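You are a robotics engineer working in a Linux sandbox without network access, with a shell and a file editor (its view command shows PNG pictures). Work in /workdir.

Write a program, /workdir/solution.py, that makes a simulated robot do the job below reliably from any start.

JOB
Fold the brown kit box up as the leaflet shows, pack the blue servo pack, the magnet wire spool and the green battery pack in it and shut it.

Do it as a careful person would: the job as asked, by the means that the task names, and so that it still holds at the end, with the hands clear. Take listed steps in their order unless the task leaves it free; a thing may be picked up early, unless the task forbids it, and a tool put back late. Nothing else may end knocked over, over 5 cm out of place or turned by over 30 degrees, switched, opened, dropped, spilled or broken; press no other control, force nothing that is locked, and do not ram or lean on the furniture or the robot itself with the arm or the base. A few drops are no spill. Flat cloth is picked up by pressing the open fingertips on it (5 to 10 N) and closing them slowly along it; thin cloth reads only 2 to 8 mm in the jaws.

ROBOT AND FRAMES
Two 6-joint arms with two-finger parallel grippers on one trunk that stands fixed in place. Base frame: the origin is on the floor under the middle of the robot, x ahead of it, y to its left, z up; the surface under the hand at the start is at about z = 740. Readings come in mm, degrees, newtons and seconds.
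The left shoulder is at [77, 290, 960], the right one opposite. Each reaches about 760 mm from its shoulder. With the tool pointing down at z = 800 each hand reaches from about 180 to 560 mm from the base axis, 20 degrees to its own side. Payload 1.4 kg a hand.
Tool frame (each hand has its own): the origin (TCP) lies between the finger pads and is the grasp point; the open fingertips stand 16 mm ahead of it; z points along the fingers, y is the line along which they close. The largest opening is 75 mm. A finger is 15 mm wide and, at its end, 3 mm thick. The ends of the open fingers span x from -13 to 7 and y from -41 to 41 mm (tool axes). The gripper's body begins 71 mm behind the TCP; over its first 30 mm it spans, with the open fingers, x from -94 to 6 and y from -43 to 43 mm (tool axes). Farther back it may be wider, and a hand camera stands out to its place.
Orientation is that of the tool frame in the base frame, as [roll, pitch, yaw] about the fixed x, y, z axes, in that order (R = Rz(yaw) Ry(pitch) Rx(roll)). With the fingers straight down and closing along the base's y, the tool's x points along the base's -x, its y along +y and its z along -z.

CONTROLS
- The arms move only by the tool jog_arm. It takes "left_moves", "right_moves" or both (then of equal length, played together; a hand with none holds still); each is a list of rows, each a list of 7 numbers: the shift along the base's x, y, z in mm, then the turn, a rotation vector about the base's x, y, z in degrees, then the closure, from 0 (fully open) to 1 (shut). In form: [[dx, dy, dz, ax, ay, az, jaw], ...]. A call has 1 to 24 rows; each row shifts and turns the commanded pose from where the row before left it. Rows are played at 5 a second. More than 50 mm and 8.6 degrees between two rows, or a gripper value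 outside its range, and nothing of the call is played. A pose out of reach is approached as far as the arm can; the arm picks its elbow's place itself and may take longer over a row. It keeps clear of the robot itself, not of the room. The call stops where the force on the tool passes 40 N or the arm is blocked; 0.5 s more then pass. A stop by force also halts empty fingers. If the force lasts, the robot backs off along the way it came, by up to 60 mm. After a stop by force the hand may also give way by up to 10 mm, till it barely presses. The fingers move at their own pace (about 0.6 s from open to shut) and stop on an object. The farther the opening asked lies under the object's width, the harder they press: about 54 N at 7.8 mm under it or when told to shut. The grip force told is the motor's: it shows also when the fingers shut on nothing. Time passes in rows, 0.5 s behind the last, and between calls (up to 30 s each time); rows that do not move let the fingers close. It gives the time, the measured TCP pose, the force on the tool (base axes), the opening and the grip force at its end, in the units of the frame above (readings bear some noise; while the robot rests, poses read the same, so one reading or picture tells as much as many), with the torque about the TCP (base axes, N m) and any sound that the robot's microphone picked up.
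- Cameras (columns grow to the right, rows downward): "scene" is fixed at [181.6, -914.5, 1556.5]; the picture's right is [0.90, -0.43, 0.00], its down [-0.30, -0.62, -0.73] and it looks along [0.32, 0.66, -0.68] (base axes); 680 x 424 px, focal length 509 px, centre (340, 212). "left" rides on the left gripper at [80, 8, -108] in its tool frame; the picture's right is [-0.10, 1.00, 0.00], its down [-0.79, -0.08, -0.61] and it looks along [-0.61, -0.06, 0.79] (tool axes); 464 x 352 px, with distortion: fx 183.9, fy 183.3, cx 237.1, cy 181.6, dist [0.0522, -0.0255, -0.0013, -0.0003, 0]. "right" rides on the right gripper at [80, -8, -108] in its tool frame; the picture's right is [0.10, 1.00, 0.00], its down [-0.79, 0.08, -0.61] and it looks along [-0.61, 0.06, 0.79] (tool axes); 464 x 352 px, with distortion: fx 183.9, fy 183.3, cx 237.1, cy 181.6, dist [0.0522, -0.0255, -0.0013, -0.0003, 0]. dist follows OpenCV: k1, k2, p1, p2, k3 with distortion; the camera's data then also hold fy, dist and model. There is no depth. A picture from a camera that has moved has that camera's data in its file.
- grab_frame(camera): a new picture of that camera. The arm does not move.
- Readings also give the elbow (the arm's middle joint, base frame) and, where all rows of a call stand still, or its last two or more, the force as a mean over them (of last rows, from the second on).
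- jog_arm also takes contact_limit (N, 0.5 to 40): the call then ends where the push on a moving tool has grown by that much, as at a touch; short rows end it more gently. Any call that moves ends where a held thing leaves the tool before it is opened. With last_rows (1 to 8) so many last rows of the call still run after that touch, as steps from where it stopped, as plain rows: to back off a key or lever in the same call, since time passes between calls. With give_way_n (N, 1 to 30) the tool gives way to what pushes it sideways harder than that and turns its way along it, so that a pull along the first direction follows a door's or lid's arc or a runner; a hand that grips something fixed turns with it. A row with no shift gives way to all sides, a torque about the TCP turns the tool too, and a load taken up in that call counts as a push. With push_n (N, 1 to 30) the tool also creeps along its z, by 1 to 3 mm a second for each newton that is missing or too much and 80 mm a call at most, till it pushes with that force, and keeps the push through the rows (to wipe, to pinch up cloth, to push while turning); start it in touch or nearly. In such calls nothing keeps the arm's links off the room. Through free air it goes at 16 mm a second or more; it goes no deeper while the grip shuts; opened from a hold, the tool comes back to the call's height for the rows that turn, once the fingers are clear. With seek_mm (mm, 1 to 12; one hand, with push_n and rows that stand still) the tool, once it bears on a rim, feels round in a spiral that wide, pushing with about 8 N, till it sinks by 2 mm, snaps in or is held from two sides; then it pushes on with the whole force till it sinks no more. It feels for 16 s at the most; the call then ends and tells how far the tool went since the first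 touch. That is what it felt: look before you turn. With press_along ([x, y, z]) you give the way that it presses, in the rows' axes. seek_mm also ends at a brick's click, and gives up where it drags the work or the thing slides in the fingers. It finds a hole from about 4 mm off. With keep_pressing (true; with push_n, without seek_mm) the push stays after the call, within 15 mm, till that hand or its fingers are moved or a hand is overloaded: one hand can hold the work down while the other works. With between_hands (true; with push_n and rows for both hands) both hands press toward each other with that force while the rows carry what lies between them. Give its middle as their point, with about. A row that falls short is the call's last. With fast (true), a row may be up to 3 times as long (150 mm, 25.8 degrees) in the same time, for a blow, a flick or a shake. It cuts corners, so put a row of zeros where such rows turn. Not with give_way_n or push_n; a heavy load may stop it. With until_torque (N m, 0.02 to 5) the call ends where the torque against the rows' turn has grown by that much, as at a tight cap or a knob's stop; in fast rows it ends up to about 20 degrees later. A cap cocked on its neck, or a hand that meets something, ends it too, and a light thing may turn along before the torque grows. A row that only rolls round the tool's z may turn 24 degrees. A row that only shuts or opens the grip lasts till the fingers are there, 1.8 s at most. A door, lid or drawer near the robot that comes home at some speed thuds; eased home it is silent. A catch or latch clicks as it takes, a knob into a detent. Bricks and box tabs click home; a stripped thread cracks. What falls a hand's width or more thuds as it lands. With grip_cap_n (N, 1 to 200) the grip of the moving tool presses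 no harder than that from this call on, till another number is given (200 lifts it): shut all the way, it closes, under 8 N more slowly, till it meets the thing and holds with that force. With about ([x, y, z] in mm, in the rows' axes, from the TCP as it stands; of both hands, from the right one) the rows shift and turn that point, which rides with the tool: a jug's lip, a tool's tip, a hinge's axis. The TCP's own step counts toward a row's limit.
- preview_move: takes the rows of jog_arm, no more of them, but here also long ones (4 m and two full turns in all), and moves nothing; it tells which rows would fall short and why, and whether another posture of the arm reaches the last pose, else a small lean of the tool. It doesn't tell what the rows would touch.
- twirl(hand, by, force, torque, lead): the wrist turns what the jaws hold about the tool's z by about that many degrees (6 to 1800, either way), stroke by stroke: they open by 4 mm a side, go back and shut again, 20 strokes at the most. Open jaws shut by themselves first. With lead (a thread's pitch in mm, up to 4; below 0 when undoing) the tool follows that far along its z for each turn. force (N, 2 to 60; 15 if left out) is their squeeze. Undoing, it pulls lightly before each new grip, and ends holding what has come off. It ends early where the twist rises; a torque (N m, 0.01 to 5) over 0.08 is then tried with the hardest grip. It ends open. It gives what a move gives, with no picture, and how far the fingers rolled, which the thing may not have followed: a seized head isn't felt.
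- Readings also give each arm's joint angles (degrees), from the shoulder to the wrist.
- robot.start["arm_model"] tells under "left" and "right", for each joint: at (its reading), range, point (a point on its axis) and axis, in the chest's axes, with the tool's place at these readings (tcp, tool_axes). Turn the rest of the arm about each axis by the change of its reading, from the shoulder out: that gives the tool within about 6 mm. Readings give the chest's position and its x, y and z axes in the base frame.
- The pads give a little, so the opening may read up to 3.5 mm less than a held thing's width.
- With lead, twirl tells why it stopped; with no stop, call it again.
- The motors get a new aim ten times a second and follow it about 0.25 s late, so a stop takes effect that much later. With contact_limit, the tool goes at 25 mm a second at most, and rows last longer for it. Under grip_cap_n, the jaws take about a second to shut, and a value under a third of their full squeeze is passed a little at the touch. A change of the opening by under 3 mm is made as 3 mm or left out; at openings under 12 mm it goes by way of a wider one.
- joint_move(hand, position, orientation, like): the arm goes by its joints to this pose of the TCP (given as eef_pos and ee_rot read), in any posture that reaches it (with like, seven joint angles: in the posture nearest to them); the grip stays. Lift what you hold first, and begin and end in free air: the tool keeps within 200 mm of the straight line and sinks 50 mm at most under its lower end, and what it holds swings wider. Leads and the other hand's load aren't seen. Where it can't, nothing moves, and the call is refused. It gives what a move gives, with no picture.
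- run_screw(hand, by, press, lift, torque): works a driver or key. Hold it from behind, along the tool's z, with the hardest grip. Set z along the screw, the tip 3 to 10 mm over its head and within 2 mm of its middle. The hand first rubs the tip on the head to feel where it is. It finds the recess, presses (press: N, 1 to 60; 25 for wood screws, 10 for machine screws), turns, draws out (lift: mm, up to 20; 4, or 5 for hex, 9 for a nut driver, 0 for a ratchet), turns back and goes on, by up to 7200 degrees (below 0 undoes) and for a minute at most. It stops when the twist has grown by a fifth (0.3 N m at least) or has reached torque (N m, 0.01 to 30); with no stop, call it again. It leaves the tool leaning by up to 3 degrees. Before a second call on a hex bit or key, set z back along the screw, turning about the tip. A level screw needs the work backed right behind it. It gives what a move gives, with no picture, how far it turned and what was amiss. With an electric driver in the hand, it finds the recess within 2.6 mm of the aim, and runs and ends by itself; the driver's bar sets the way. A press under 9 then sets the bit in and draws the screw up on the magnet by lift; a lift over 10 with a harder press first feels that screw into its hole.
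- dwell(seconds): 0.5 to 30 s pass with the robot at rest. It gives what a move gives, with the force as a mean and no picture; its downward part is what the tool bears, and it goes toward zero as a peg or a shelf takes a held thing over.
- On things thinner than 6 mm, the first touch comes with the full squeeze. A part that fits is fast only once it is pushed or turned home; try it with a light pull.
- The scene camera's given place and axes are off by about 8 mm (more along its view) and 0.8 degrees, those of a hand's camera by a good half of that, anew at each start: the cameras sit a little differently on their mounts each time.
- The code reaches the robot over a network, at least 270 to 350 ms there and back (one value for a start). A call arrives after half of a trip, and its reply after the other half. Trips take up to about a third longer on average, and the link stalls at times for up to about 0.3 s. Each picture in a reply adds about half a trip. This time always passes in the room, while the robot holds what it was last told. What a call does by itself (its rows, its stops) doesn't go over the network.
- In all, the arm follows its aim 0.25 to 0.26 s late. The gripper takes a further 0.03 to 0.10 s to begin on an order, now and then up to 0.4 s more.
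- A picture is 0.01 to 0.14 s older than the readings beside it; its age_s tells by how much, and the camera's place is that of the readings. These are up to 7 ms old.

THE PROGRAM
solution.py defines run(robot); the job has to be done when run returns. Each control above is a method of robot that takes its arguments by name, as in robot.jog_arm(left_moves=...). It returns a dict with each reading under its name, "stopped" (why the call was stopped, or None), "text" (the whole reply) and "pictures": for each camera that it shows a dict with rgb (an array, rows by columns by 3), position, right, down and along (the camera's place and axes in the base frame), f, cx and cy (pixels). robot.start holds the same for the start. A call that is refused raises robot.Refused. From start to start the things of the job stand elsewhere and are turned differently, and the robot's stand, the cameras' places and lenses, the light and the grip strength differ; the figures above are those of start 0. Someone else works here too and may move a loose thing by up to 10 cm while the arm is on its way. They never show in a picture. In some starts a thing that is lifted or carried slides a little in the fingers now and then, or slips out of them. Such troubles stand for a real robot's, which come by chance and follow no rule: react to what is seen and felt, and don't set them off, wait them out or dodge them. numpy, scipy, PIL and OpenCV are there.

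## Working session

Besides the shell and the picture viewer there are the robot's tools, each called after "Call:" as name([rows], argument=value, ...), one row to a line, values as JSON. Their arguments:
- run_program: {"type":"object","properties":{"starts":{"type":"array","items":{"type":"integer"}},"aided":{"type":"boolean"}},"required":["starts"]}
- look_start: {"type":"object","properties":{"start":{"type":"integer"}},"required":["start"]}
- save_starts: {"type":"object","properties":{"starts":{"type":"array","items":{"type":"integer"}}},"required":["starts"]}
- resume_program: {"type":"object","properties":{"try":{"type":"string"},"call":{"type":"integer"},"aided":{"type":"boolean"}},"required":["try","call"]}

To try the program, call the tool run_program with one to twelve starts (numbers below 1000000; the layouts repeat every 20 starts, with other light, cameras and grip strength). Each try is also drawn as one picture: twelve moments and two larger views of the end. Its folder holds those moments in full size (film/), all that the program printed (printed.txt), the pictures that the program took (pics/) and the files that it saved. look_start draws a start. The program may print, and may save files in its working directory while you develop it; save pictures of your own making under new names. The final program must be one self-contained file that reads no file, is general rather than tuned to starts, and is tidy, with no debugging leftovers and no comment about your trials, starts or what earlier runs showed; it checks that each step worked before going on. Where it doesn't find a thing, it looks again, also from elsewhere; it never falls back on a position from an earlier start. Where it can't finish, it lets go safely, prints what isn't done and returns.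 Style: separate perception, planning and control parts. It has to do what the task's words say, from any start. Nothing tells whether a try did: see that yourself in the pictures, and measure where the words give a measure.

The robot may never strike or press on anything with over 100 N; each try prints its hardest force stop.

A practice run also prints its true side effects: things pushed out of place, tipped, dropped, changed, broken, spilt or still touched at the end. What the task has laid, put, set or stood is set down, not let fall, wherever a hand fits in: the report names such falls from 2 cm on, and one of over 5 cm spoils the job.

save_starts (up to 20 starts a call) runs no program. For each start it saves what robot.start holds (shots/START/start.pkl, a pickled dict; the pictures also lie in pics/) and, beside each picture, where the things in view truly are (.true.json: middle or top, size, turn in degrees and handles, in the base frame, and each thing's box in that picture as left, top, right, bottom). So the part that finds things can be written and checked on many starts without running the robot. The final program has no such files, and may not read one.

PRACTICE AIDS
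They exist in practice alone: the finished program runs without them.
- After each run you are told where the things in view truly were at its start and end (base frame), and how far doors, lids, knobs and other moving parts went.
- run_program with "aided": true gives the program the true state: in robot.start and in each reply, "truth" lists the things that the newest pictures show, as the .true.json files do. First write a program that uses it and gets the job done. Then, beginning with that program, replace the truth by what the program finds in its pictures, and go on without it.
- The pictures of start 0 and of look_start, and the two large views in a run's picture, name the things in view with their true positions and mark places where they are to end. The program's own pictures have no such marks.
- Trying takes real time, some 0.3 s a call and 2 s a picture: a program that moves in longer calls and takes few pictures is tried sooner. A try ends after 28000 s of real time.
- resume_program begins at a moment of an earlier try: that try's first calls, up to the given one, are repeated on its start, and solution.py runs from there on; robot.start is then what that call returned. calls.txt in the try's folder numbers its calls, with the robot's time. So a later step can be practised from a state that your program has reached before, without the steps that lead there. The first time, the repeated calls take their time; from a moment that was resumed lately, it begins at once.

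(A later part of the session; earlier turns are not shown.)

```bash
cd /workdir && cat src/e1_room* src/e2_steps*
```

```text
# =====================================================================================================
# Planning: room for the arms
# =====================================================================================================

HOVER = 72.0           # height at which a fingertip clears the walls
AMPLE_ROOM, FAIR_ROOM, LEAST_ROOM = 24.0, 10.0, -12.0
MOST_LEAD = 110.0      # the robot takes an aim much farther from the tool than this for a blocked arm
REST = {"left": (vec(290, 345, 925), tool_axes(0)), "right": (vec(290, -345, 925), tool_axes(0))}
NOTHING = np.zeros((0, 3))


def other_hand(hand):
    return "left" if hand == "right" else "right"


@dataclass
class Site:
    """The arms, the frame in which poses are given, and what is in the way."""
    chains: dict
    frame: Frame
    slabs: list


@dataclass
class Pose:
    """A point of the hand at a place, where it pushes with a force.  load outlines a part between the jaws."""
    place: np.ndarray
    axes: np.ndarray
    point: np.ndarray
    gap: float = 0.0
    force: np.ndarray = None
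    load: np.ndarray = None

    @property
    def push(self):
        return ZERO if self.force is None else self.force

    def raised(self, height):
        return Pose(self.place * vec(1, 1, 0) + height * Z, self.axes, self.point, self.gap)

    def backed(self, way):
        """Drawn back along the fingers."""
        return Pose(self.place - way * self.axes[..., 2], self.axes, self.point, self.gap)

    def tool(self, frame):
        """The TCP's pose in the base frame."""
        return frame.to_base(self.place - apply(self.axes, self.point)), frame.axes @ self.axes

    def moved(self, old, new):
        """This pose of the old frame, given in the new one."""
        return Pose(new.from_base(old.to_base(self.place)), turn(Z, old.yaw - new.yaw) @ self.axes, self.point, self.gap)


@dataclass
class Stance:
    """A hand, the values chosen for its step, the room that is left, and the balls that its arm passes through."""
    hand: str
    values: tuple
    room: float
    balls: np.ndarray


class Step:
    """Something that a hand does.  poses(kind, *values) lists poses that it passes through; each value has a range
    (least, best, most, the room that it is worth to stay at the best)."""
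    hands, kinds, ranges = HANDS, (0, 180), ()

    def poses(self, kind, *values):
        raise NotImplementedError

    def cost(self, values):
        low, best, high, worth = vec(*self.ranges).T
        return (worth * ((values - best) / np.maximum(high - best, best - low)) ** 2).sum(-1)


def finger_point(axes, direction, gap):
    """The tip (tool frame) of the finger that stands on this side of the hand."""
    side = np.sign(np.sum(axes[..., 1] * direction, -1))
    return FINGERTIP + side[..., None] * Y * gap / 2


def finger_outline(gap):
    """Points on the wedge-shaped fingers, in the tool frame; the first two are their tips."""
    return vec(*[FINGERTIP + side * (gap / 2 + 2) * Y for side in (-1, 1)],
               *[(7 - share * 1.15 * h, side * (gap / 2 + back * (3 + 0.36 * h)), 16 - h)
                 for h in (14, 28, 42, 56, 70, 85) for share in (0, 0.5, 1) for side in (-1, 1) for back in (0, 1)])


def room_to_slabs(slabs, points, radii=0.0):
    return reduce(np.minimum, [(slab.room(points) - radii).min(-1) for slab in slabs], np.full(points.shape[:-2], 99.0))


def arm_clearance(slabs, position, axes, outline, balls):
    """How far an arm and the outline of its hand stay from the slabs and, but for the fingertips, from the table."""
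    points = np.concatenate([position[..., None, :] + outline @ np.swapaxes(axes, -1, -2), balls[..., BEHIND_FINGERS, :]], -2)
    radii = np.r_[np.zeros(len(outline)), BALLS[BEHIND_FINGERS, 4]]
    return np.minimum(room_to_slabs(slabs, points, radii), (points[..., 2] - radii - TABLE_Z)[..., 2:].min(-1))


def assess(site, hand, pose):
    """The room that a pose leaves, and the balls that outline the arm as it is aimed and as it stands."""
    chain, (position, axes) = site.chains[hand], pose.tool(site.frame)
    q, reach = chain.solve(position, axes)
    aim = q + chain.deflection(q, site.frame.to_base(pose.place), apply(site.frame.axes, pose.push))
    balls = chain.balls(np.stack([aim, q]))
    clearance = arm_clearance(site.slabs, position, axes, finger_outline(pose.gap), balls[1])
    if pose.load is not None:
        clearance = np.minimum(clearance, room_to_slabs(site.slabs, site.frame.to_base(pose.load)))
    lead = norm(chain.tcp(aim)[0] - position)
    rooms = [reach + 10, joint_room(aim), *room_to_shelf(balls), AMPLE_ROOM + (MOST_LEAD - 15 - lead) / 4, 12 + 2 * clearance]
    return np.min(rooms, 0), balls


def room_for(site, step, hand, kind, values, avoid=()):
    """The room that a step leaves for a stack of values; avoid lists the other arm's balls in its poses."""
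    rooms, balls = zip(*[assess(site, hand, pose) for pose in step.poses(kind, *values.T)])
    rooms += tuple(room_between(own, other[:, None]).min(0) - 8 for own in balls for other in avoid)
    return np.minimum(reduce(np.minimum, rooms), AMPLE_ROOM)


def choose(site, step, hands=None, avoid=()):
    """The stance that suits a step best."""
    low, _, high, _ = vec(*step.ranges).T
    options = [(*search(lambda values: room_for(site, step, hand, kind, values, avoid) - step.cost(values), low, high, 20 + 20 * len(low)),
                hand, kind) for hand in hands or step.hands for kind in step.kinds]
    found, _, hand, kind = max(options, key=lambda option: option[1])
    values = (kind, *map(np.asarray, found))
    return Stance(hand, values, room_for(site, step, hand, kind, found[None], avoid)[0],
                  np.array([assess(site, hand, pose)[1] for pose in step.poses(*values)]))


def rate_stations(site, steps, stations):
    """How well the worst of some steps could be done with the box at each station (x, y, yaw)."""
    site = Site(site.chains, station_frame(stations), site.slabs)
    merits = [np.full(len(stations), AMPLE_ROOM)]
    for step in steps:
        low, _, high, _ = vec(*step.ranges).T
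        shares = np.stack([np.arange(12) / 11, (np.arange(12) * 0.382 + 0.5) % 1], -1)
        values = low + (high - low) * shares[:, ::-1][:, -len(low):]
        merits.append(np.max([room_for(site, step, hand, kind, values) - step.cost(values)
                              for hand in step.hands for kind in step.kinds], (0, 2)))
    return np.min(merits, 0)


def station_frame(stations):
    return Frame((stations * vec(1, 1, 0) + TABLE_Z * Z)[..., None, :], stations[..., 2:])


def choose_station(site, outline, steps, later=()):
    """A frame to which the box can be slid, with more room for steps and if it may be for later ones; None if
    it is best left where it is."""
    here = np.r_[site.frame.origin[:2], site.frame.yaw][None]

    def free(stations, count):
        path = site.frame.toward(station_frame(stations), vec(0, 0.25, 0.5, 0.75, 1)[:, None, None])
        rooms = np.array([room_to_slabs([slab], path.to_base(outline)) for slab in site.slabs])
        return stations[((rooms.min(1) > np.minimum(rooms[:, 0], 2) - 3) & (rooms[:, -1] > 2)).all(0)][:count]

    def merit(stations):
        way = site.frame.apart(station_frame(stations))[:, 0]
        return rate_stations(site, steps, stations) + 0.3 * np.maximum(rate_stations(site, later, stations), -10) - way / 80

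    if rate_stations(site, steps, here)[0] >= FAIR_ROOM:
        return None
    random = np.random.default_rng(0)
    stations = np.vstack([here, free(random.uniform((280, -130, -25), (440, 160, 35), (4000, 3)), 70)])
    best = stations[np.argsort(-merit(stations))[:5]]
    stations = np.vstack([here, best, free(best[random.integers(len(best), size=300)] + random.normal(size=(300, 3)) * (10, 14, 4), 45)])
    merits = merit(stations)
    x, y, yaw = stations[merits.argmax()]
    return Frame(vec(x, y, TABLE_Z), yaw) if merits.max() > merits[0] + 3 else None


def plan_route(site, hand, start, goal, other, outline):
    """Postures that lead from start to goal, over the slabs and around the other arm's balls; None if there are
    none.  outline holds the points of the fingers and of what they carry."""
    chain, lifts = site.chains[hand], np.arange(0, 170, 12.0)
    rest = chain.joints(*REST[hand])
    routes = []
    for via in ([], [(start + goal + 2 * rest) / 4], [np.r_[(goal + rest)[:3] / 2, goal[3:]]], [rest]):
        corners = [start, *via, goal]
        position, axes = chain.tcp(np.vstack([np.linspace(a, b, 14, endpoint=False) for a, b in zip(corners, corners[1:])] + [goal]))
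        way = np.r_[0, np.cumsum(norm(np.diff(position, axis=0)))]
        q, reach = chain.solve(position + scaled(Z, lifts)[:, None], axes)
        balls = chain.balls(q)
        clearance = arm_clearance(site.slabs, position + scaled(Z, lifts)[:, None], axes, outline, balls)
        wanted = 4 + 14 * ramp(np.minimum(way, way[-1] - way), 10, 70)
        rooms = np.min([reach + 18, room_between(balls, other), room_to_shelf(balls) + 4, 12 + 2 * (clearance - wanted)], 0)
        needed = lifts[np.minimum(rooms, 12).argmax(0)]
        lift = (needed - 0.8 * np.maximum(np.abs(way - way[:, None]) - 15, 0)).max(1)
        room = rooms[np.searchsorted(lifts, lift - 1), np.arange(len(way))][2:-2].min()
        routes.append((min(room, 12) - way[-1] / 300, room, np.vstack([chain.joints(position + scaled(Z, lift), axes), goal])))
        if room >= 12:
            break
    _, room, route = max(routes, key=lambda option: option[0])
    return route if room > LEAST_ROOM else None


def viewpoints(site, hand, spot, other):
    """Poses from which a hand's camera can look at a spot."""
    poses = [Pose(spot * vec(1, 1, 0) + apply(turn(Z, yaw), vec(-back, 0, height)), tool_axes(yaw), FINGERTIP, FULL_GAP)
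             for yaw in range(-140, 141, 40) for back, height in ((0, 105), (80, 125), (60, 205))]
    rated = [(pose, *assess(site, hand, pose)) for pose in poses]
    return [pose for pose, room, balls in rated if min(room - 8, room_between(balls[1], other)) > FAIR_ROOM]


# =====================================================================================================
# Planning: the poses of the steps, in the box frame
# =====================================================================================================

@dataclass(frozen=True)
class Crease(Step):
    """A crease that is folded from the flat.  spot is its middle, out points along the flap.  Card springs back,
    so once it rests above steep it is bent to overfold, and has to come to rest at enough."""
    panel: str
    spot: np.ndarray
    out: np.ndarray
    length: float
    half_span: float
    overfold: float
    enough: float
    steep: float = 34.0
    light_grip: float = 11.0
    firm_grip: float = 16.0

    @property
    def ranges(self):
        return (-self.half_span, 0, self.half_span, 1), (-28, 0, 28, 7)

    @property
    def along(self):
        return np.cross(Z, self.out)

    def radial(self, angle):
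        return self.out * cos(angle) + Z * sin(angle)

    def normal(self, angle):
        return Z * cos(angle) - self.out * sin(angle)

    def pose(self, facing, slide, roll, inside, lean, gap, force=None):
        """The jaws across the crease, the inner fingertip on the card, the hand leant the way that the flap folds."""
        axes = turn(self.out, roll) @ tool_axes(heading(self.along) + facing)
        place = self.spot - inside * self.out + scaled(self.along, slide) + CARD * Z
        return Pose(place, turn(-self.along, lean) @ axes, finger_point(axes, -self.out, gap), gap, force)

    def poses(self, *values):
        inside = FULL_GAP - 8 - self.length
        return [self.pose(*values, inside, 0, FULL_GAP).raised(HOVER), self.pose(*values, inside, 0, FULL_GAP, -24 * Z - 6 * self.out),
                self.pose(*values, 10, 40, 50, -22 * Z - 6 * self.out), self.pose(*values, inside + 10, 47, 25, -14 * Z)]


PAD_REACH = 40.0    # how far up a finger the edge of a flap may lie


def planting(c, start):
    """How far inside a crease the fingertip is planted, for the jaws to span a flap that stands at this angle."""
    rise = c.length * sin(start)
    span = np.sqrt((FULL_GAP - 8) ** 2 - rise ** 2 + min(rise, PAD_REACH) ** 2)
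    return min(span - max(c.length * cos(start), 0) - CARD * sin(start), c.length)


def lifting_path(c, inside, start, steep):
    """Angles, leans and openings that lift a flap between a planted fingertip and the other finger's pad, with its
    edge sticking to the pad, until the hand can lean no farther or the flap stands steep to the jaws."""
    angle = np.arange(start, 170.0)
    x, z = inside + c.length * cos(angle), c.length * sin(angle)
    held = min(z[0], PAD_REACH)
    gap = np.sqrt(np.maximum(x * x + z * z - held ** 2, 1))
    lean = np.degrees(np.arctan2(z, x) - np.arctan2(held, gap))
    count = max(np.argmax((lean > 45) | (angle - lean > steep) | (angle > c.overfold)), 1)
    return angle[:count], lean[:count], gap[:count]


def bending_path(c, inside, start, first_lean):
    """The same for pushing a steep flap over by closing the jaws."""
    angle = np.linspace(start, c.overfold, 40)
    lean = np.interp(angle, (start, (start + c.overfold) / 2), (first_lean, 42))
    between = angle - lean
    on_pad = inside * cos(lean) + c.length * cos(between) + CARD * sin(between)
    on_tip = (inside * sin(angle) + CARD) / np.maximum(sin(between), 0.3)
    return angle, lean, np.minimum.accumulate(np.where(between < 90, on_pad, on_tip))


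def in_rows(path, pace):
    """A path's values at even steps of so many degrees or mm."""
    _, leans, gaps = path
    way = np.cumsum(np.maximum(np.diff(leans, prepend=leans[0]), -np.diff(gaps, prepend=gaps[0]))) / pace
    return [[np.interp(step, way, values) for values in path] for step in np.linspace(0, way[-1], int(way[-1]) + 2)[1:]]


class Pinch:
    """One stroke on a flap that stands at the angle start.  A fingertip is planted inside the crease, and the other
    finger lifts the flap's edge as the jaws close and the hand leans; a flap that is steep enough is then pushed
    right over.  Its paths list angle, lean and opening."""

    def __init__(self, c, start, inside=None):
        self.crease, self.low, bend = c, start < 22, start > c.steep
        self.inside = inside or (12 if start < 8 else planting(c, start))
        lifting = lifting_path(c, self.inside, start, 55 if bend else 70)
        self.first, self.lifting = [path[0] for path in lifting], in_rows(lifting, 7)
        self.bending = in_rows(bending_path(c, self.inside, *self.lifting[-1][:2]), 4) if bend else []
        self.rest = max(sprung_back((self.lifting + self.bending)[-1][0]), start)


def sprung_back(angle):
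    """Where a crease comes to rest after it was bent to an angle."""
    return 0.6 * (angle - 13)


EAR_OVERFOLD, EAR_ENOUGH = 166.0, 83.0


@dataclass(frozen=True)
class Ear(Step):
    """An ear of a standing side wall; side and end tell at which corner of the box."""
    panel: str
    side: int
    end: int
    kinds, ranges = (90, -90), ((0, 0, 45, 10),)

    @property
    def wall(self):
        return PANELS[self.panel].parent

    @property
    def hands(self):
        return ("left",) if self.end > 0 else ("right",)

    def pose(self, facing, head_start, angle, wall=86.0, gap=0.0):
        """The ear between the fingers.  The hand may begin turned ahead of the ear, to spare its wrist."""
        sense = self.side * self.end
        tilt = turn(self.side * Y, 90 - wall)
        away = self.end * facing > 0
        place = vec(0, self.end * 71.2, 29) + apply(turn(Z, sense * angle), self.end * (42 if away else 50) * Y)
        axes = tool_axes(facing + sense * np.maximum(min(angle, 158), head_start))
        return Pose(vec(self.side * 84, 0, 0) + apply(tilt, place), tilt @ axes, FINGERTIP, gap)

    def astride(self, facing, head_start, start, wall=86.0):
        """The open fingers on both sides of an ear that stands at the angle start."""
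        pose = self.pose(facing, head_start, start, 88, 32 + 0.45 * np.max(head_start - start, initial=0))
        pose.place = self.pose(facing, head_start, start, wall).place + self.side * 2 * X
        return pose

    def poses(self, *values):
        return [self.astride(*values, 0).raised(HOVER)] + [self.pose(*values, angle) for angle in (0, 45, 75, 105, 135, EAR_OVERFOLD)]


def radial(angle, way):
    """Along a panel that stands at an angle and points this way (1 or -1) along y when it lies flat."""
    return vec(0, way * cos(angle), sin(angle))


class Roll(Step):
    """The inner finger gets under the inner wall's raised edge, carries it up and over the ears and presses it
    down against them, while the outer finger backs the front wall.  wall is the front wall's angle, and curl the sum
    of the two folds at its top."""
    ranges = (-10, 0, 10, 4), (-20, 0, 20, 10)
    # wall, curl, the hand's lean, its opening, and its force inward and downward
    course = vec((0, 0, 42, 0, 2, -1), (20, 24, 42, 0, 2.5, -1), (45, 35, 42, 12, 3, -0.5), (62, 52, 42, 36, 3, 1.5),
                 (74, 68, 42, 45, 3, 3), (80, 84, 38, 45, 3, 4.5), (82, 102, 28, 43, 3, 5.5), (83, 128, 11, 36, 3.5, 6),
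                 (87, 153, 0, 25, 4, 4), (90, 180, 0, 10, 3, 2))

    @staticmethod
    def edge(wall, curl):
        return vec(0, 74.5, CARD / 2) + 49.2 * radial(wall, 1) + 6.6 * radial(wall + curl / 2, 1) + 45.7 * radial(wall + curl, 1)

    @staticmethod
    def hand(values, tip, side, lean, gap, force):
        """With the tip of its finger on this side along y at a place."""
        facing, slide, roll = values
        axes = turn(Y, roll) @ tool_axes(facing)
        return Pose(tip + scaled(X, slide), turn(-X, lean) @ axes, finger_point(axes, side * Y, gap), gap, force)

    def peeling(self, values, wall, clear=0.0):
        """The outer finger's pad lifts the edge off the table by friction."""
        tip = (self.edge(wall, wall / 2) - CARD / 2 * Z) * vec(1, 1, 0.85) + clear * Y
        return self.hand(values, tip, 1, 14, 30, -np.interp(wall, (0, 20, 46), (7, 4.5, 2)) * Y * (clear == 0) - 4 * Z * (wall == 0))

    def pose(self, values, wall, curl, lean, gap, inward=0.0, downward=0.0):
        tip = self.edge(wall, curl) - 16 * radial(max(wall + curl, 110 - lean), 1) - CARD / 2 * radial(wall + curl + 90, 1)
        tip += 3 * (1 - ramp(wall + curl, 110, 200)) * radial(-lean, 1)
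        return self.hand(values, tip, -1, lean, gap, -inward * Y - downward * Z)

    def beside(self, values, wall, curl):
        pose = self.pose(values, wall, curl, 42, 0)
        return Pose(pose.place + 22 * radial(max(wall + curl - 90, 0), 1), pose.axes, pose.point)

    def path(self, values, wall, curl):
        """From walls that rest at these angles, in even steps."""
        ahead = self.course[self.course[:, 0] > wall + 8]
        course = np.vstack([(wall, curl, 42, 0, 1, 0), np.maximum(ahead, (0, curl, 0, 0, -9, -9))])
        way = course[:, 0] + 0.8 * course[:, 1]
        steps = np.linspace(way[0], way[-1], int((way[-1] - way[0]) / 10) + 2)
        return [self.pose(values, *[np.interp(step, way, column) for column in course.T]) for step in steps]

    def poses(self, *values):
        landing, beside = self.peeling(values, 0, 10), self.beside(values, 15, 5)
        return [landing.raised(HOVER), landing, beside] + [self.pose(values, *row) for row in self.course[[2, 5, 8]]]


class Lid(Step):
    """The back wall and the lid.  angle is the sum of their folds; the back wall stops at a right angle."""
    hands, ranges = ("right",), ((-35, 0, 35, 4),)

    @staticmethod
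    def radial(angle):
        return vec(0, -cos(angle), sin(angle))

    @staticmethod
    def normal(angle):
        return vec(0, sin(angle), cos(angle))

    def corner(self, angle):
        wall = min(max(angle - 8, 0.8 * angle), 90)
        return vec(0, -74.5, CARD / 2) + 49.2 * self.radial(wall) + 139 * self.radial(angle)

    def lifting(self, values, angle, flap, shut=True):
        """The creased flap between the jaws.  The hand stays upright until the flap is, too."""
        facing, slide = values
        width = 24 * max(cos(angle + flap), 0)
        place = self.corner(angle) + 16 * self.radial(angle + flap) - width / 2 * Y + scaled(X, slide)
        force = (1.0 * self.normal(angle) + 3.0 * self.radial(angle)) * (angle > 0)
        return Pose(place, turn(-X, np.clip(angle + flap - 90, 0, 24)) @ tool_axes(facing), FINGERTIP, 0 if shut else width + 28, force)

    def pushing(self, values, angle, clear=0.0):
        """The lid's front corner between the open jaws, with the hind finger on its outside."""
        facing, slide = values
        lean, overlap, gap = (np.interp(angle, (52, 110, 156), steps) for steps in ((-38, -30, -16), (25, 25, 48), (75, 75, 68)))
        axes = turn(-X, lean) @ tool_axes(facing)
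        place = self.corner(angle) - overlap * self.radial(max(angle, 52)) - (CARD / 2 + clear) * self.normal(max(angle, 52))
        return Pose(place + scaled(X, slide), axes, finger_point(axes, -Y, gap), gap, 1.5 * self.normal(angle) * (clear == 0))

    def tucking(self, values, angle, flap, down, lift, force):
        """The fore finger on the flap, this far down from its crease, and the hind finger by lift above the lid."""
        facing, slide = values
        corner = self.corner(angle)
        fore = corner + down * self.radial(angle + flap) - CARD / 2 * self.normal(angle + flap)
        span = fore - (corner - 44 * self.radial(angle) - (CARD / 2 + lift) * self.normal(angle))
        axes = turn(-X, np.degrees(np.arctan2(-span[2], span[1]))) @ tool_axes(facing)
        return Pose(fore + scaled(X, slide), axes, finger_point(axes, Y, norm(span)), norm(span), force)

    def tucking_path(self, values, flap):
        """From a flap that rests at this angle to one that has its edge behind the front wall."""
        return [self.tucking(values, angle, bend, down, lift, vec(0, -push, -press)) for angle, bend, down, lift, push, press in (
            (134, flap, 29, 0, 0, 1), (140, flap + 12, 30, 5, 0, 1.5), (146, (flap + 105) / 2, 31, 5, 1, 1.5), (152, 88, 32, 4, 1.5, 1.5),
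            (156, 98, 33, 2, 2, 1), (159, 102, 33, 0, 2, 1), (162, 104, 28, -2, 2, 2), (166, 102, 20, -3, 1.5, 2))]

    def pressing(self, values, angle, force=ZERO):
        facing, slide = values
        axes = turn(X, 8) @ tool_axes(facing)
        place = self.corner(angle) - 40 * self.radial(angle) - CARD / 2 * self.normal(angle)
        return Pose(place + scaled(X, slide), axes, finger_point(axes, -Y, 60), 60, 2 * self.normal(angle) + force)


class LidLifting(Lid):
    def poses(self, *values):
        return [self.lifting(values, 0, 47, False).raised(HOVER), self.lifting(values, 0, 47), self.lifting(values, 56, 47)]


class LidRaising(Lid):
    def poses(self, *values):
        return [self.pushing(values, 20, 15).backed(60), self.pushing(values, 20, 15), self.pushing(values, 108)]


class LidShutting(Lid):
    def poses(self, *values):
        return [self.pushing(values, 42, 15).backed(60), self.pushing(values, 42, 15), self.pushing(values, 110),
                self.tucking(values, 159, 100, 33, 0, -2 * Y), self.pressing(values, 180)]


@dataclass(frozen=True)
class Hold(Step):
    """The shut fingers press the card down, within spread of a spot; the kind tells the spot's y."""
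    kinds: tuple = field()
    spread: tuple
    force: float

    @property
    def ranges(self):
        return [(-s, 0, s, 3) for s in self.spread] + [(-170, 0, 170, 1), (-28, 0, 28, 4), (-28, 0, 28, 4)]

    def poses(self, spot, x, y, yaw, lean_x, lean_y):
        pose = Pose(scaled(X, x) + scaled(Y, spot + y) + CARD * Z, tool_axes(yaw, scaled(X, lean_x) + scaled(Y, lean_y)),
                    FINGERTIP, 0, -self.force * Z)
        return [pose.raised(HOVER), pose]


@dataclass(frozen=True)
class Tow(Step):
    """A standing flap is pinched, and the box slid from one frame to another.  The kind tells the flap's crease,
    its angle, and which way the hand faces."""
    kinds: tuple = field()
    start: Frame
    goal: Frame
    ranges = (-25, 0, 25, 3), (-25, 0, 25, 5)

    def grip(self, kind, slide, lean, shut=True):
        c, angle, facing = kind
        height = max(c.length * sin(angle) - 18, 12)
        face, edge = height * cos(angle) / sin(angle), c.length * cos(angle)
        place = c.spot + (face + edge) / 2 * c.out + scaled(c.along, slide) + height * Z
        return Pose(place, tool_axes(heading(c.along) + facing) @ turn(Y, lean), FINGERTIP, 0 if shut else abs(edge - face) + 32)

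    def poses(self, *values):
        astride = self.grip(*values, False)
        arrived = astride.moved(self.goal, self.start)
        return [astride.raised(HOVER), astride, arrived, arrived.raised(HOVER)]


@dataclass(frozen=True)
class Carry(Step):
    """A part is taken from one frame and set down near another, with a margin round it; the kind tells how the jaws
    are turned to it at either.  The hand leans about the line of closing, and at first a little across it."""
    part: Part
    source: Frame
    target: Frame
    leeway: tuple
    margin: float
    kinds: tuple = field()

    @property
    def ranges(self):
        along, across, turning = self.leeway
        spin = (-180, 0, 180, 0) if self.part.round else (-6, 0, 6, 3)
        return (-25, 0, 52, 8), (-7, 0, 7, 8), spin, (-along, 0, along, 6), (-across, 0, across, 6), (-turning, 0, turning, 4)

    def grip(self, place, yaw, lean, cross, gap):
        ahead = apply(turn(Z, yaw), -X)
        axes = turn(ahead, cross) @ tool_axes(yaw) @ turn(Y, -lean)
        tips = place - scaled(ahead, 8 * np.tan(np.radians(lean - 25))) + scaled(Z, 4 + gap / 2 * np.abs(sin(cross)))
        return Pose(tips, axes, FINGERTIP, gap)

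    def taking(self, kind, lean, cross, spin, *_):
        """In the source's frame."""
        return self.grip(ZERO, kind[0] + spin, lean, cross, min(self.part.span(kind[0]) + 24, FULL_GAP))

    def setting(self, kind, lean, _cross, _spin, x, y, yaw):
        """In the target's frame."""
        place = scaled(X, x) + scaled(Y, y)
        pose = self.grip(place, kind[1] + yaw, lean, 0 * lean, self.part.span(kind[0]) + 9)
        foot, out = self.part.outline()
        pose.load = place[..., None, :] + apply(turn(Z, yaw + kind[1] - kind[0])[..., None, :, :], foot + self.margin * out) + 10 * Z
        return pose

    def arrival(self, kind, *values):
        """The part's frame in the target's when it has been set down."""
        *_, x, y, yaw = values
        return Frame(vec(x, y, 0), float(yaw) + kind[1] - kind[0])

    def poses(self, *values):
        taking, setting = self.taking(*values).moved(self.source, self.target), self.setting(*values)
        return [taking.raised(HOVER), taking, setting.raised(HOVER + 8), setting]


def plan_carry(site, part, source, berth):
    """The carry that takes a part to its berth, and its stance.  A part that is too far off or ill turned for that
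    is first brought nearer."""
    def rated(carry, hands=None):
        return carry, choose(Site(site.chains, carry.target, site.slabs), carry, hands)

    across = ((0, 0), (0, 180)) if part.round else ((0, 0), (0, 180), (180, 0), (180, 180))
    direct = rated(Carry(part, source, berth, (4, 4, 60 if part.round else 6), 0, across))
    if direct[1].room > 6:
        return direct
    options = [direct]
    if room_to_slabs(site.slabs, berth.to_base(part.outline()[0] + 10 * Z)) < -4:
        middle = berth.carrying(part.berth.relative(Frame(CARD * Z, 0)))
        options.append(rated(Carry(part, source, middle, (48, 34, 90), 2, across)))
    for hand in HANDS:
        way = (source.origin - SHOULDER[hand]) * vec(1, 1, 0)
        nearer = Frame(source.origin - way * (1 - min(460 / norm(way), 0.9)), source.yaw)
        for facings in ((0, 180), (90, 270))[:2 - part.round]:
            options.append(rated(Carry(part, source, nearer, (60, 60, 60), 18, tuple((f, f) for f in facings)), [hand]))
    return max(options, key=lambda option: min(option[1].room, 16) - 9 * (option[0].kinds[0][0] == 90))
```

```bash
cd /workdir && cat src/f1_ctrl* src/f2_hands*
```

```text
# =====================================================================================================
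# Control: soft arms that are steered by a place and a force
# =====================================================================================================

SHORTFALL_LIMIT = 15.0


class Stopped(Exception):
    """The robot ended a move early or could not follow it."""


class Arm:
    """Collects the rows of one arm.  Places, axes and forces are given in self.frame, the box frame as this
    arm's own camera last saw it.  The aim is set off from the goal by what friction and the force take."""

    def __init__(self, rig, chain):
        self.rig, self.chain, self.hand, self.nominal = rig, chain, chain.hand, Chain(chain.hand)
        self.frame, self.point, self.gap = BASE, FINGERTIP, FULL_GAP
        self.load = NOTHING
        self.lag_up, self.lag_down = JOINT_FRICTION.copy(), -JOINT_FRICTION
        self.take_up()
        self.unsure = True

    def take_up(self, command=None):
        """Start anew from the measured pose.  The command is the robot's commanded pose, in its own reckoning."""
        self.q = self.read_joints()
        self.position, self.axes = self.chain.tcp(self.q)
        self.command = command or read_pose(self.rig.reading, self.hand)
        self.lag = self.nominal.joints(*self.command) - self.q
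        self.force, self.torque, self.rows, self.unsure = ZERO, ZERO, [], False

    def read_joints(self):
        return self.nominal.joints(*read_pose(self.rig.reading, self.hand))

    def measured(self):
        return self.chain.tcp(self.read_joints())

    @property
    def balls(self):
        return self.chain.balls(self.q)

    @property
    def outlines(self):
        """Its balls as the arm is meant to stand, as it stands and as it is aimed."""
        return self.chain.balls(np.stack([self.q, self.read_joints(), self.nominal.joints(*self.command)])[:, None])

    @property
    def tip(self):
        position, axes = self.measured()
        return self.frame.from_base(position + axes @ self.point)

    @property
    def attitude(self):
        return self.frame.axes.T @ self.measured()[1]

    @property
    def goal(self):
        return self.frame.from_base(self.position + self.axes @ self.point)

    @property
    def width(self):
        return self.rig.reading[self.hand + "_gripper_width"]

    @property
    def felt(self):
        return self.frame.axes.T @ vec(*self.rig.reading[self.hand + "_contact_force"])

    def move(self, place=None, axes=None, force=None, gap=None, point=None, torque=None, rows=None, step=25.0):
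        """Take the working point straight to a place while all else (the torque is in N mm) changes evenly."""
        start = (self.position + self.axes @ self.point, self.force, self.torque, self.point, self.gap)
        end = (None if place is None else self.frame.to_base(place), None if force is None else self.frame.axes @ force,
               None if torque is None else self.frame.axes @ torque, point, gap)
        change = [0 * a if b is None else b - a for a, b in zip(start, end)]
        axes0, spin = self.axes, ZERO if axes is None else turn_of(self.frame.axes @ axes @ self.axes.T)
        rows = rows or int(np.ceil(max(norm(change[0]) / step, norm(spin) / 6, norm(change[1]) / 8, 1)))
        for share in np.arange(1, rows + 1) / rows:
            place, self.force, self.torque, self.point, self.gap = (a + share * b for a, b in zip(start, change))
            self.axes = turn(spin, share) @ axes0
            self.position = place - self.axes @ self.point
            self.add_row(self.chain.joints(self.position, self.axes))
        return self

    def go(self, pose, **options):
        return self.move(pose.place, pose.axes, **{"force": pose.push, "gap": pose.gap, "point": pose.point, **options})

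    def jaws(self, gap):
        """From the next row on, ask for this opening."""
        self.gap = float(np.clip(gap, 0, FULL_GAP))
        return self

    def shift(self, way, **options):
        return self.move(self.goal + way, **options)

    def glide(self, route):
        """Pass through postures at an even pace."""
        route = np.vstack([self.q, route])
        steps = np.maximum(norm(np.diff(self.chain.tcp(route)[0], axis=0)) / 32, np.abs(np.diff(route, axis=0)).max(-1) / 7.5)
        way = np.r_[0, np.cumsum(steps + 1e-6)]
        for along in np.linspace(0, way[-1], int(way[-1]) + 2)[1:]:
            self.add_row(vec(*[np.interp(along, way, joint) for joint in route.T]))
        self.position, self.axes = self.chain.tcp(self.q)
        return self

    def wait(self, rows):
        return self.move(rows=rows)

    def add_row(self, q):
        self.lag = np.clip(self.lag + 6 * (q - self.q), self.lag_down, self.lag_up)
        self.q = q
        push = self.chain.deflection(q, self.position + self.axes @ self.point, self.force, self.torque)
        lead = norm(self.chain.tcp(q + self.lag + push)[0] - self.chain.tcp(q)[0])
        aim = self.nominal.tcp(q + self.lag + push * min(1, MOST_LEAD / (lead + 1)))
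        self.rows.append((*aim, 1.0 if len(self.load) else np.clip(1 - self.gap / FULL_GAP, 0, 1)))

    def learn_friction(self):
        """After a free move, fit the allowance for friction and sag to where the joints came to rest."""
        lag = self.q + self.lag - self.read_joints()
        up, down = self.lag >= self.lag_up - 1e-6, self.lag <= self.lag_down + 1e-6
        miss = np.clip(np.where(up, lag - self.lag_up, np.where(down, lag - self.lag_down, 0)), -1, 1)
        self.lag_down = self.lag_down + np.where(down, 0.7, 0.25) * miss
        self.lag_up = np.maximum(self.lag_up + np.where(up, 0.7, 0.25) * miss, self.lag_down + 0.2)


class Rig:
    """The two arms and their link to the robot."""

    def __init__(self, robot, chains):
        self.robot, self.reading = robot, robot.start
        self.arms = {hand: Arm(self, chain) for hand, chain in chains.items()}
        self.clicked = False

    def __getitem__(self, hand):
        return self.arms[hand]

    def call(self, control, **arguments):
        try:
            self.reading = control(**arguments)
        except self.robot.Refused as refusal:
            for arm in self.arms.values():
                arm.unsure = True
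            raise Stopped(str(refusal)) from refusal

    def play(self, settle=False, **options):
        """Send the collected rows; with settle, the arms end at rest in free air.  Card that slips along the
        fingers makes the robot stop as if it had lost a thing; the rest of the rows is then sent again."""
        arms = [arm for arm in self.arms.values() if arm.rows]
        count = max([len(arm.rows) + 2 * settle for arm in arms], default=0)
        aims = [{arm.hand: arm.rows[min(k, len(arm.rows) - 1)] for arm in arms} for k in range(count)]
        for arm in arms:
            arm.rows = []
        while aims:
            moves, reached = self.cut_rows(aims)
            self.call(self.robot.jog_arm, **{hand + "_moves": rows for hand, rows in moves.items()}, **options)
            stop = self.reading["stopped"]
            self.clicked |= "click" in str(self.reading.get("heard"))
            if stop and ("left the tool" not in stop or any(len(arm.load) for arm in arms)):
                for arm in arms:
                    arm.take_up()
                raise Stopped(stop)
            for arm in arms:
                arm.command = read_pose(self.reading, arm.hand) if stop else arm.command
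                self.check_reach(arm)
            row = re.search(r"row (\d+)", stop or "")
            aims = aims[reached[int(row.group(1)) - 1]:] if row else aims[reached[-1] + 1:]
        for arm in arms:
            if settle and not arm.force.any() and not arm.unsure:
                arm.learn_friction()

    def cut_rows(self, aims):
        """The rows of one call, and for each row the number of the aim that it leads to."""
        moves, reached = {hand: [] for hand in aims[0]}, []
        for k, aim in enumerate(aims):
            steps = {hand: (position - self[hand].command[0], turn_of(axes @ self[hand].command[1].T), closure)
                     for hand, (position, axes, closure) in aim.items()}
            parts = int(np.ceil(max(1, *[max(norm(way) / 49, norm(spin) / 8.5) for way, spin, _ in steps.values()])))
            if len(reached) + parts > 24:
                break
            reached += [k] * parts
            for hand, (way, spin, closure) in steps.items():
                moves[hand] += [[float(v) for v in (*way / parts, *spin / parts, closure)]] * parts
                self[hand].command = aim[hand][:2]
        return moves, reached

    def check_reach(self, arm):
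        notes = [str(note) for key, note in self.reading.items() if key.startswith(arm.hand + " hand out of reach")]
        if notes:
            arm.unsure = True
            if max(map(float, re.findall(r"short by ([\d.]+) mm", notes[0])), default=0) > SHORTFALL_LIMIT:
                raise Stopped("the %s hand fell short: %s" % (arm.hand, notes[0]))

    def pin_command(self, arm):
        """Make the robot's commanded pose known again; the arm has to be in free air."""
        position, axes = read_pose(self.reading, arm.hand)
        position = position + 5 * Z
        orientation = Rotation.from_matrix(axes).as_euler("xyz", degrees=True)
        self.call(self.robot.joint_move, hand=arm.hand, position=position.tolist(), orientation=orientation.tolist())
        arm.take_up((position, axes))

    def travel(self, arm, pose, slabs):
        """Carry a hand through free air to a pose in its frame, over the slabs and around the other arm."""
        if arm.unsure:
            self.pin_command(arm)
        goal, reach = arm.chain.solve(*pose.tool(arm.frame))
        site = Site({arm.hand: arm.chain}, arm.frame, slabs)
        outline = np.vstack([finger_outline(pose.gap), arm.load])
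        route = plan_route(site, arm.hand, arm.q, goal, self[other_hand(arm.hand)].balls, outline)
        if reach < LEAST_ROOM - 10 or route is None:
            raise Stopped("the %s hand finds no way to its place" % arm.hand)
        arm.point, arm.gap = pose.point, pose.gap
        arm.glide(route)
        self.play(settle=True)


# =====================================================================================================
# Control: strokes on the card and on the parts.  Each begins and ends with the hand in the air above them.
# =====================================================================================================

PRESS, INWARD = 17.0, 4.5
NO_CAP = 200


class Hands:
    def __init__(self, rig):
        self.rig = rig

    def press_down(self, arm, pose):
        arm.go(pose.raised(22)).move(pose.place, step=10).move(force=pose.push)
        self.rig.play()

    def withdraw(self, arm):
        arm.move(force=ZERO, torque=ZERO).shift(max(HOVER - arm.goal[2], 10) * Z)
        self.rig.play()

    def let_go(self, arm):
        """Open the jaws a little, wherever they are, and draw them up out of the work."""
        arm.take_up(None if arm.unsure else arm.command)
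        arm.jaws(arm.width + 16).wait(3).shift(-20 * arm.attitude[:, 2], step=10)
        arm.shift(np.clip(HOVER + 15 - arm.goal[2], 20, 80) * Z, step=15)
        self.rig.play(grip_cap_n=NO_CAP)

    def plant(self, arm, pinch, values):
        """Set the inner fingertip down, and again with an allowance if it comes to stand too far off its spot; by a
        low flap, the outer one is set on the table.  Gives how far inside the crease it is aimed and stands."""
        c, (start, lean, gap), aim = pinch.crease, pinch.first, pinch.inside
        wide = min(gap + CARD * sin(start) + 10, FULL_GAP)
        for attempt in range(3):
            landing = c.pose(*values, aim, lean - 2 * pinch.low, wide)
            arm.go(landing.raised(max(arm.goal[2], 12))).go(landing.raised(12)).go(landing, step=6).wait(1)
            arm.move(force=-PRESS * Z, torque=6 * pinch.low * wide * c.along, rows=3)
            self.rig.play(grip_cap_n=16)
            inside = (c.spot - arm.tip) @ c.out
            if abs(inside - pinch.inside) < 4.5 or attempt == 2:
                return aim, float(np.clip(inside, pinch.inside - 6, pinch.inside + 6))
            aim += np.clip(0.8 * (pinch.inside - inside), -12, 12)
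            arm.move(force=ZERO, torque=ZERO, rows=2)

    def pinch_up(self, arm, pinch, values):
        def at(lean, gap, force=None):
            return c.pose(*values, aim, lean + slope * (1 - lean / 60), gap, force)

        rig, c = self.rig, pinch.crease
        aim, inside = self.plant(arm, pinch, values)
        pinch, push = Pinch(c, pinch.first[0], inside), -PRESS * Z - INWARD * c.out
        _, lean, gap = pinch.first
        slope = np.degrees(np.arcsin(arm.attitude[2, 1])) * np.sign(arm.attitude[:, 1] @ c.out) - lean
        arm.move(axes=at(lean, gap).axes, force=push, torque=5.5 * pinch.low * gap * c.along, rows=1)
        arm.jaws(gap - 6).move(point=at(lean, gap).point, rows=4)
        rig.play()
        arm.move(torque=-330 * c.along, rows=1)
        for _, lean, gap in pinch.lifting:
            arm.go(at(lean, gap, push), gap=max(gap - 12, 0), rows=1)
        arm.wait(1)
        rig.play(grip_cap_n=c.light_grip)
        if pinch.bending:
            for _, lean, gap in pinch.bending:
                arm.go(at(lean, gap, -(PRESS + 4) * Z - 6.5 * c.out), gap=min(gap - 2, arm.gap), rows=1)
            arm.wait(8)
            rig.play(grip_cap_n=c.firm_grip)
        gap = min(inside + max(c.length * cos(pinch.rest), 0) + 14, FULL_GAP)
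        arm.go(at(lean * 0.8, max(arm.width + 7, gap - 15), -9 * Z), torque=ZERO, rows=3)
        arm.go(at(6, gap).raised(8), rows=5).go(at(0, gap).raised(HOVER))
        rig.play(settle=True, grip_cap_n=NO_CAP)

    def tow(self, arm, tow, values):
        rig, frame = self.rig, arm.frame
        goal = Frame(tow.goal.origin + (frame.origin - tow.start.origin) * Z, tow.goal.yaw)
        astride = tow.grip(*values, False)
        arm.go(astride.raised(HOVER)).go(astride, step=14).go(tow.grip(*values), rows=3).wait(3)
        rig.play(grip_cap_n=22)
        for share in np.linspace(0, 1, int(frame.apart(goal) / 10) + 3)[1:]:
            arm.frame = frame.toward(goal, share)
            arm.go(tow.grip(*values), rows=1)
        arm.wait(3).go(astride, rows=3).wait(1).go(astride.raised(HOVER))
        rig.play(settle=True, grip_cap_n=22)
        return goal

    def fold_ear(self, arm, ear, values, wall, start):
        """Take an ear between the fingers, turn it far past square, and bring it back.  Tells whether it stayed
        between them."""
        def at(angle, wall=86.0, gap=0.0):
            return ear.pose(*values, angle, wall, gap)

        rig, astride, angle = self.rig, ear.astride(*values, start, wall), max(float(values[1]), start)
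        arm.go(astride.raised(60)).go(astride, step=14)
        arm.go(at((start + angle) / 2, 86, astride.gap / 3), rows=2).go(at(angle), rows=2).wait(3)
        rig.play(grip_cap_n=25)
        if arm.width > CARD / 3:
            for angle in np.linspace(angle, EAR_OVERFOLD, int((EAR_OVERFOLD - angle) / 7.5) + 2)[1:]:
                arm.go(at(angle), rows=1)
            arm.wait(4)
            for angle in np.linspace(EAR_OVERFOLD, 90, 10)[1:]:
                arm.go(at(angle), rows=1)
            rig.play()
        held = arm.width > CARD / 3
        arm.go(at(angle, 85, 26), rows=2).wait(1).go(at(angle, 87, 26).raised(HOVER))
        rig.play(settle=True, grip_cap_n=NO_CAP)
        return held

    def follow(self, arm, poses, **options):
        """Pass through poses against springy card, adding to their force what it takes to keep up with them."""
        extra = ZERO
        for pose in poses:
            arm.go(pose, force=pose.push + extra, rows=2)
            self.rig.play(**options)
            extra = np.clip(extra + 0.09 * (pose.place - arm.tip) * vec(0, 1, 1), -3.5, 3.5)

    def peel(self, arm, roll, values):
        """Bend the flat front wall up by the inner wall's edge, far enough for that to stay off the table."""
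        landing = roll.peeling(values, 0, 10)
        arm.go(landing.raised(14)).go(landing, step=6).go(roll.peeling(values, 0), rows=4).wait(2)
        for wall in range(4, 50, 4):
            arm.go(roll.peeling(values, wall), rows=1)
        arm.wait(2).go(roll.peeling(values, 32, 20), step=12).go(roll.peeling(values, 24, 30).raised(HOVER))
        self.rig.play(settle=True, grip_cap_n=NO_CAP)

    def roll_over(self, arm, roll, values, wall, curl):
        """Carry the inner wall up and over the ears, and squeeze its tabs into their slots."""
        rig, beside = self.rig, roll.beside(values, wall, curl)
        arm.go(beside.raised(beside.place[2] + 20)).go(beside, step=8)
        self.follow(arm, roll.path(values, wall, curl), grip_cap_n=20)
        arm.jaws(0).wait(3)
        rig.play(grip_cap_n=NO_CAP)
        arm.move(force=ZERO, rows=2).move(gap=24, point=arm.point, rows=3).shift((HOVER - arm.goal[2]) * Z)
        rig.play(settle=True)

    def lift_lid(self, arm, lid, values, flap):
        """Lift the lid by its flap, far enough for it to stay off the table."""
        rig, astride = self.rig, lid.lifting(values, 0, flap, False)
        arm.go(astride.raised(HOVER)).go(astride, step=14).go(lid.lifting(values, 0, flap), rows=3).wait(3)
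        rig.play(grip_cap_n=18)
        for angle in range(4, 60, 4):
            arm.go(lid.lifting(values, angle, flap), rows=1)
        for angle in range(50, 19, -6):
            arm.go(lid.lifting(values, angle, flap), force=ZERO, rows=1)
        rig.play()
        arm.jaws(60).wait(3).shift(50 * Z)
        rig.play(settle=True, grip_cap_n=NO_CAP)

    def push_lid(self, arm, lid, values, start, end):
        behind = lid.pushing(values, start - 4, 12)
        arm.go(behind.backed(60)).go(behind)
        for angle in np.linspace(start, end, int((end - start) / 5) + 2)[1:]:
            arm.go(lid.pushing(values, angle), rows=1)
        self.rig.play(grip_cap_n=NO_CAP)

    def raise_lid(self, arm, lid, values, start):
        """Push the lid from behind until the back wall is square, and let it come back."""
        self.push_lid(arm, lid, values, start, 108)
        arm.wait(2)
        for angle in range(101, 50, -7):
            arm.go(lid.pushing(values, angle), force=ZERO, rows=1)
        arm.go(lid.pushing(values, 48, 15)).go(lid.pushing(values, 48, 15).backed(70))
        self.rig.play(settle=True)

    def shut_lid(self, arm, lid, values, start, flap):
        """Push the lid over with one finger, guide its flap behind the front wall with the other, and press it home."""
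        self.push_lid(arm, lid, values, start, 132)
        for pose in lid.tucking_path(values, flap):
            arm.go(pose, rows=3).wait(1)
            self.rig.play()
        arm.go(lid.pressing(values, 170), rows=4).go(lid.pressing(values, 180, -3 * Z), rows=4).wait(2)
        self.rig.play()
        arm.move(force=Y - 8 * Z).wait(3)
        self.rig.play()
        arm.move(force=ZERO).shift(12 * Z).shift(70 * Z)
        self.rig.play(settle=True)

    def pick_up(self, arm, part, pose, span):
        """Tells whether the part is in the jaws; the arm's frame is the part's."""
        rig, sink = self.rig, (pose.gap - span) / 2 * abs(pose.axes[2, 1])
        arm.go(pose.raised(40)).go(pose, step=10).wait(1)
        rig.play()
        if arm.tip[2] < pose.place[2] + 11:
            arm.jaws(0).shift(-sink * Z, rows=4).wait(3)
            rig.play(grip_cap_n=45)
        if not span - 6 < arm.width < span + 4 or arm.gap:
            arm.jaws(pose.gap).wait(3).go(pose.raised(HOVER))
            rig.play(settle=True)
            return False
        arm.load = (part.outline()[0] - pose.place) @ pose.axes + pose.point
        arm.shift(20 * Z, step=10)
        rig.play()
        return True

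    def set_down(self, arm, pose):
        arm.go(pose.raised(max(arm.goal[2], 18))).go(pose.raised(18), step=18).go(pose, step=6).move(force=-2.5 * Z).wait(2)
        self.rig.play()
        arm.load = NOTHING
        arm.move(force=ZERO).wait(3).go(pose.raised(HOVER + 10), step=18)
        self.rig.play(settle=True)
```

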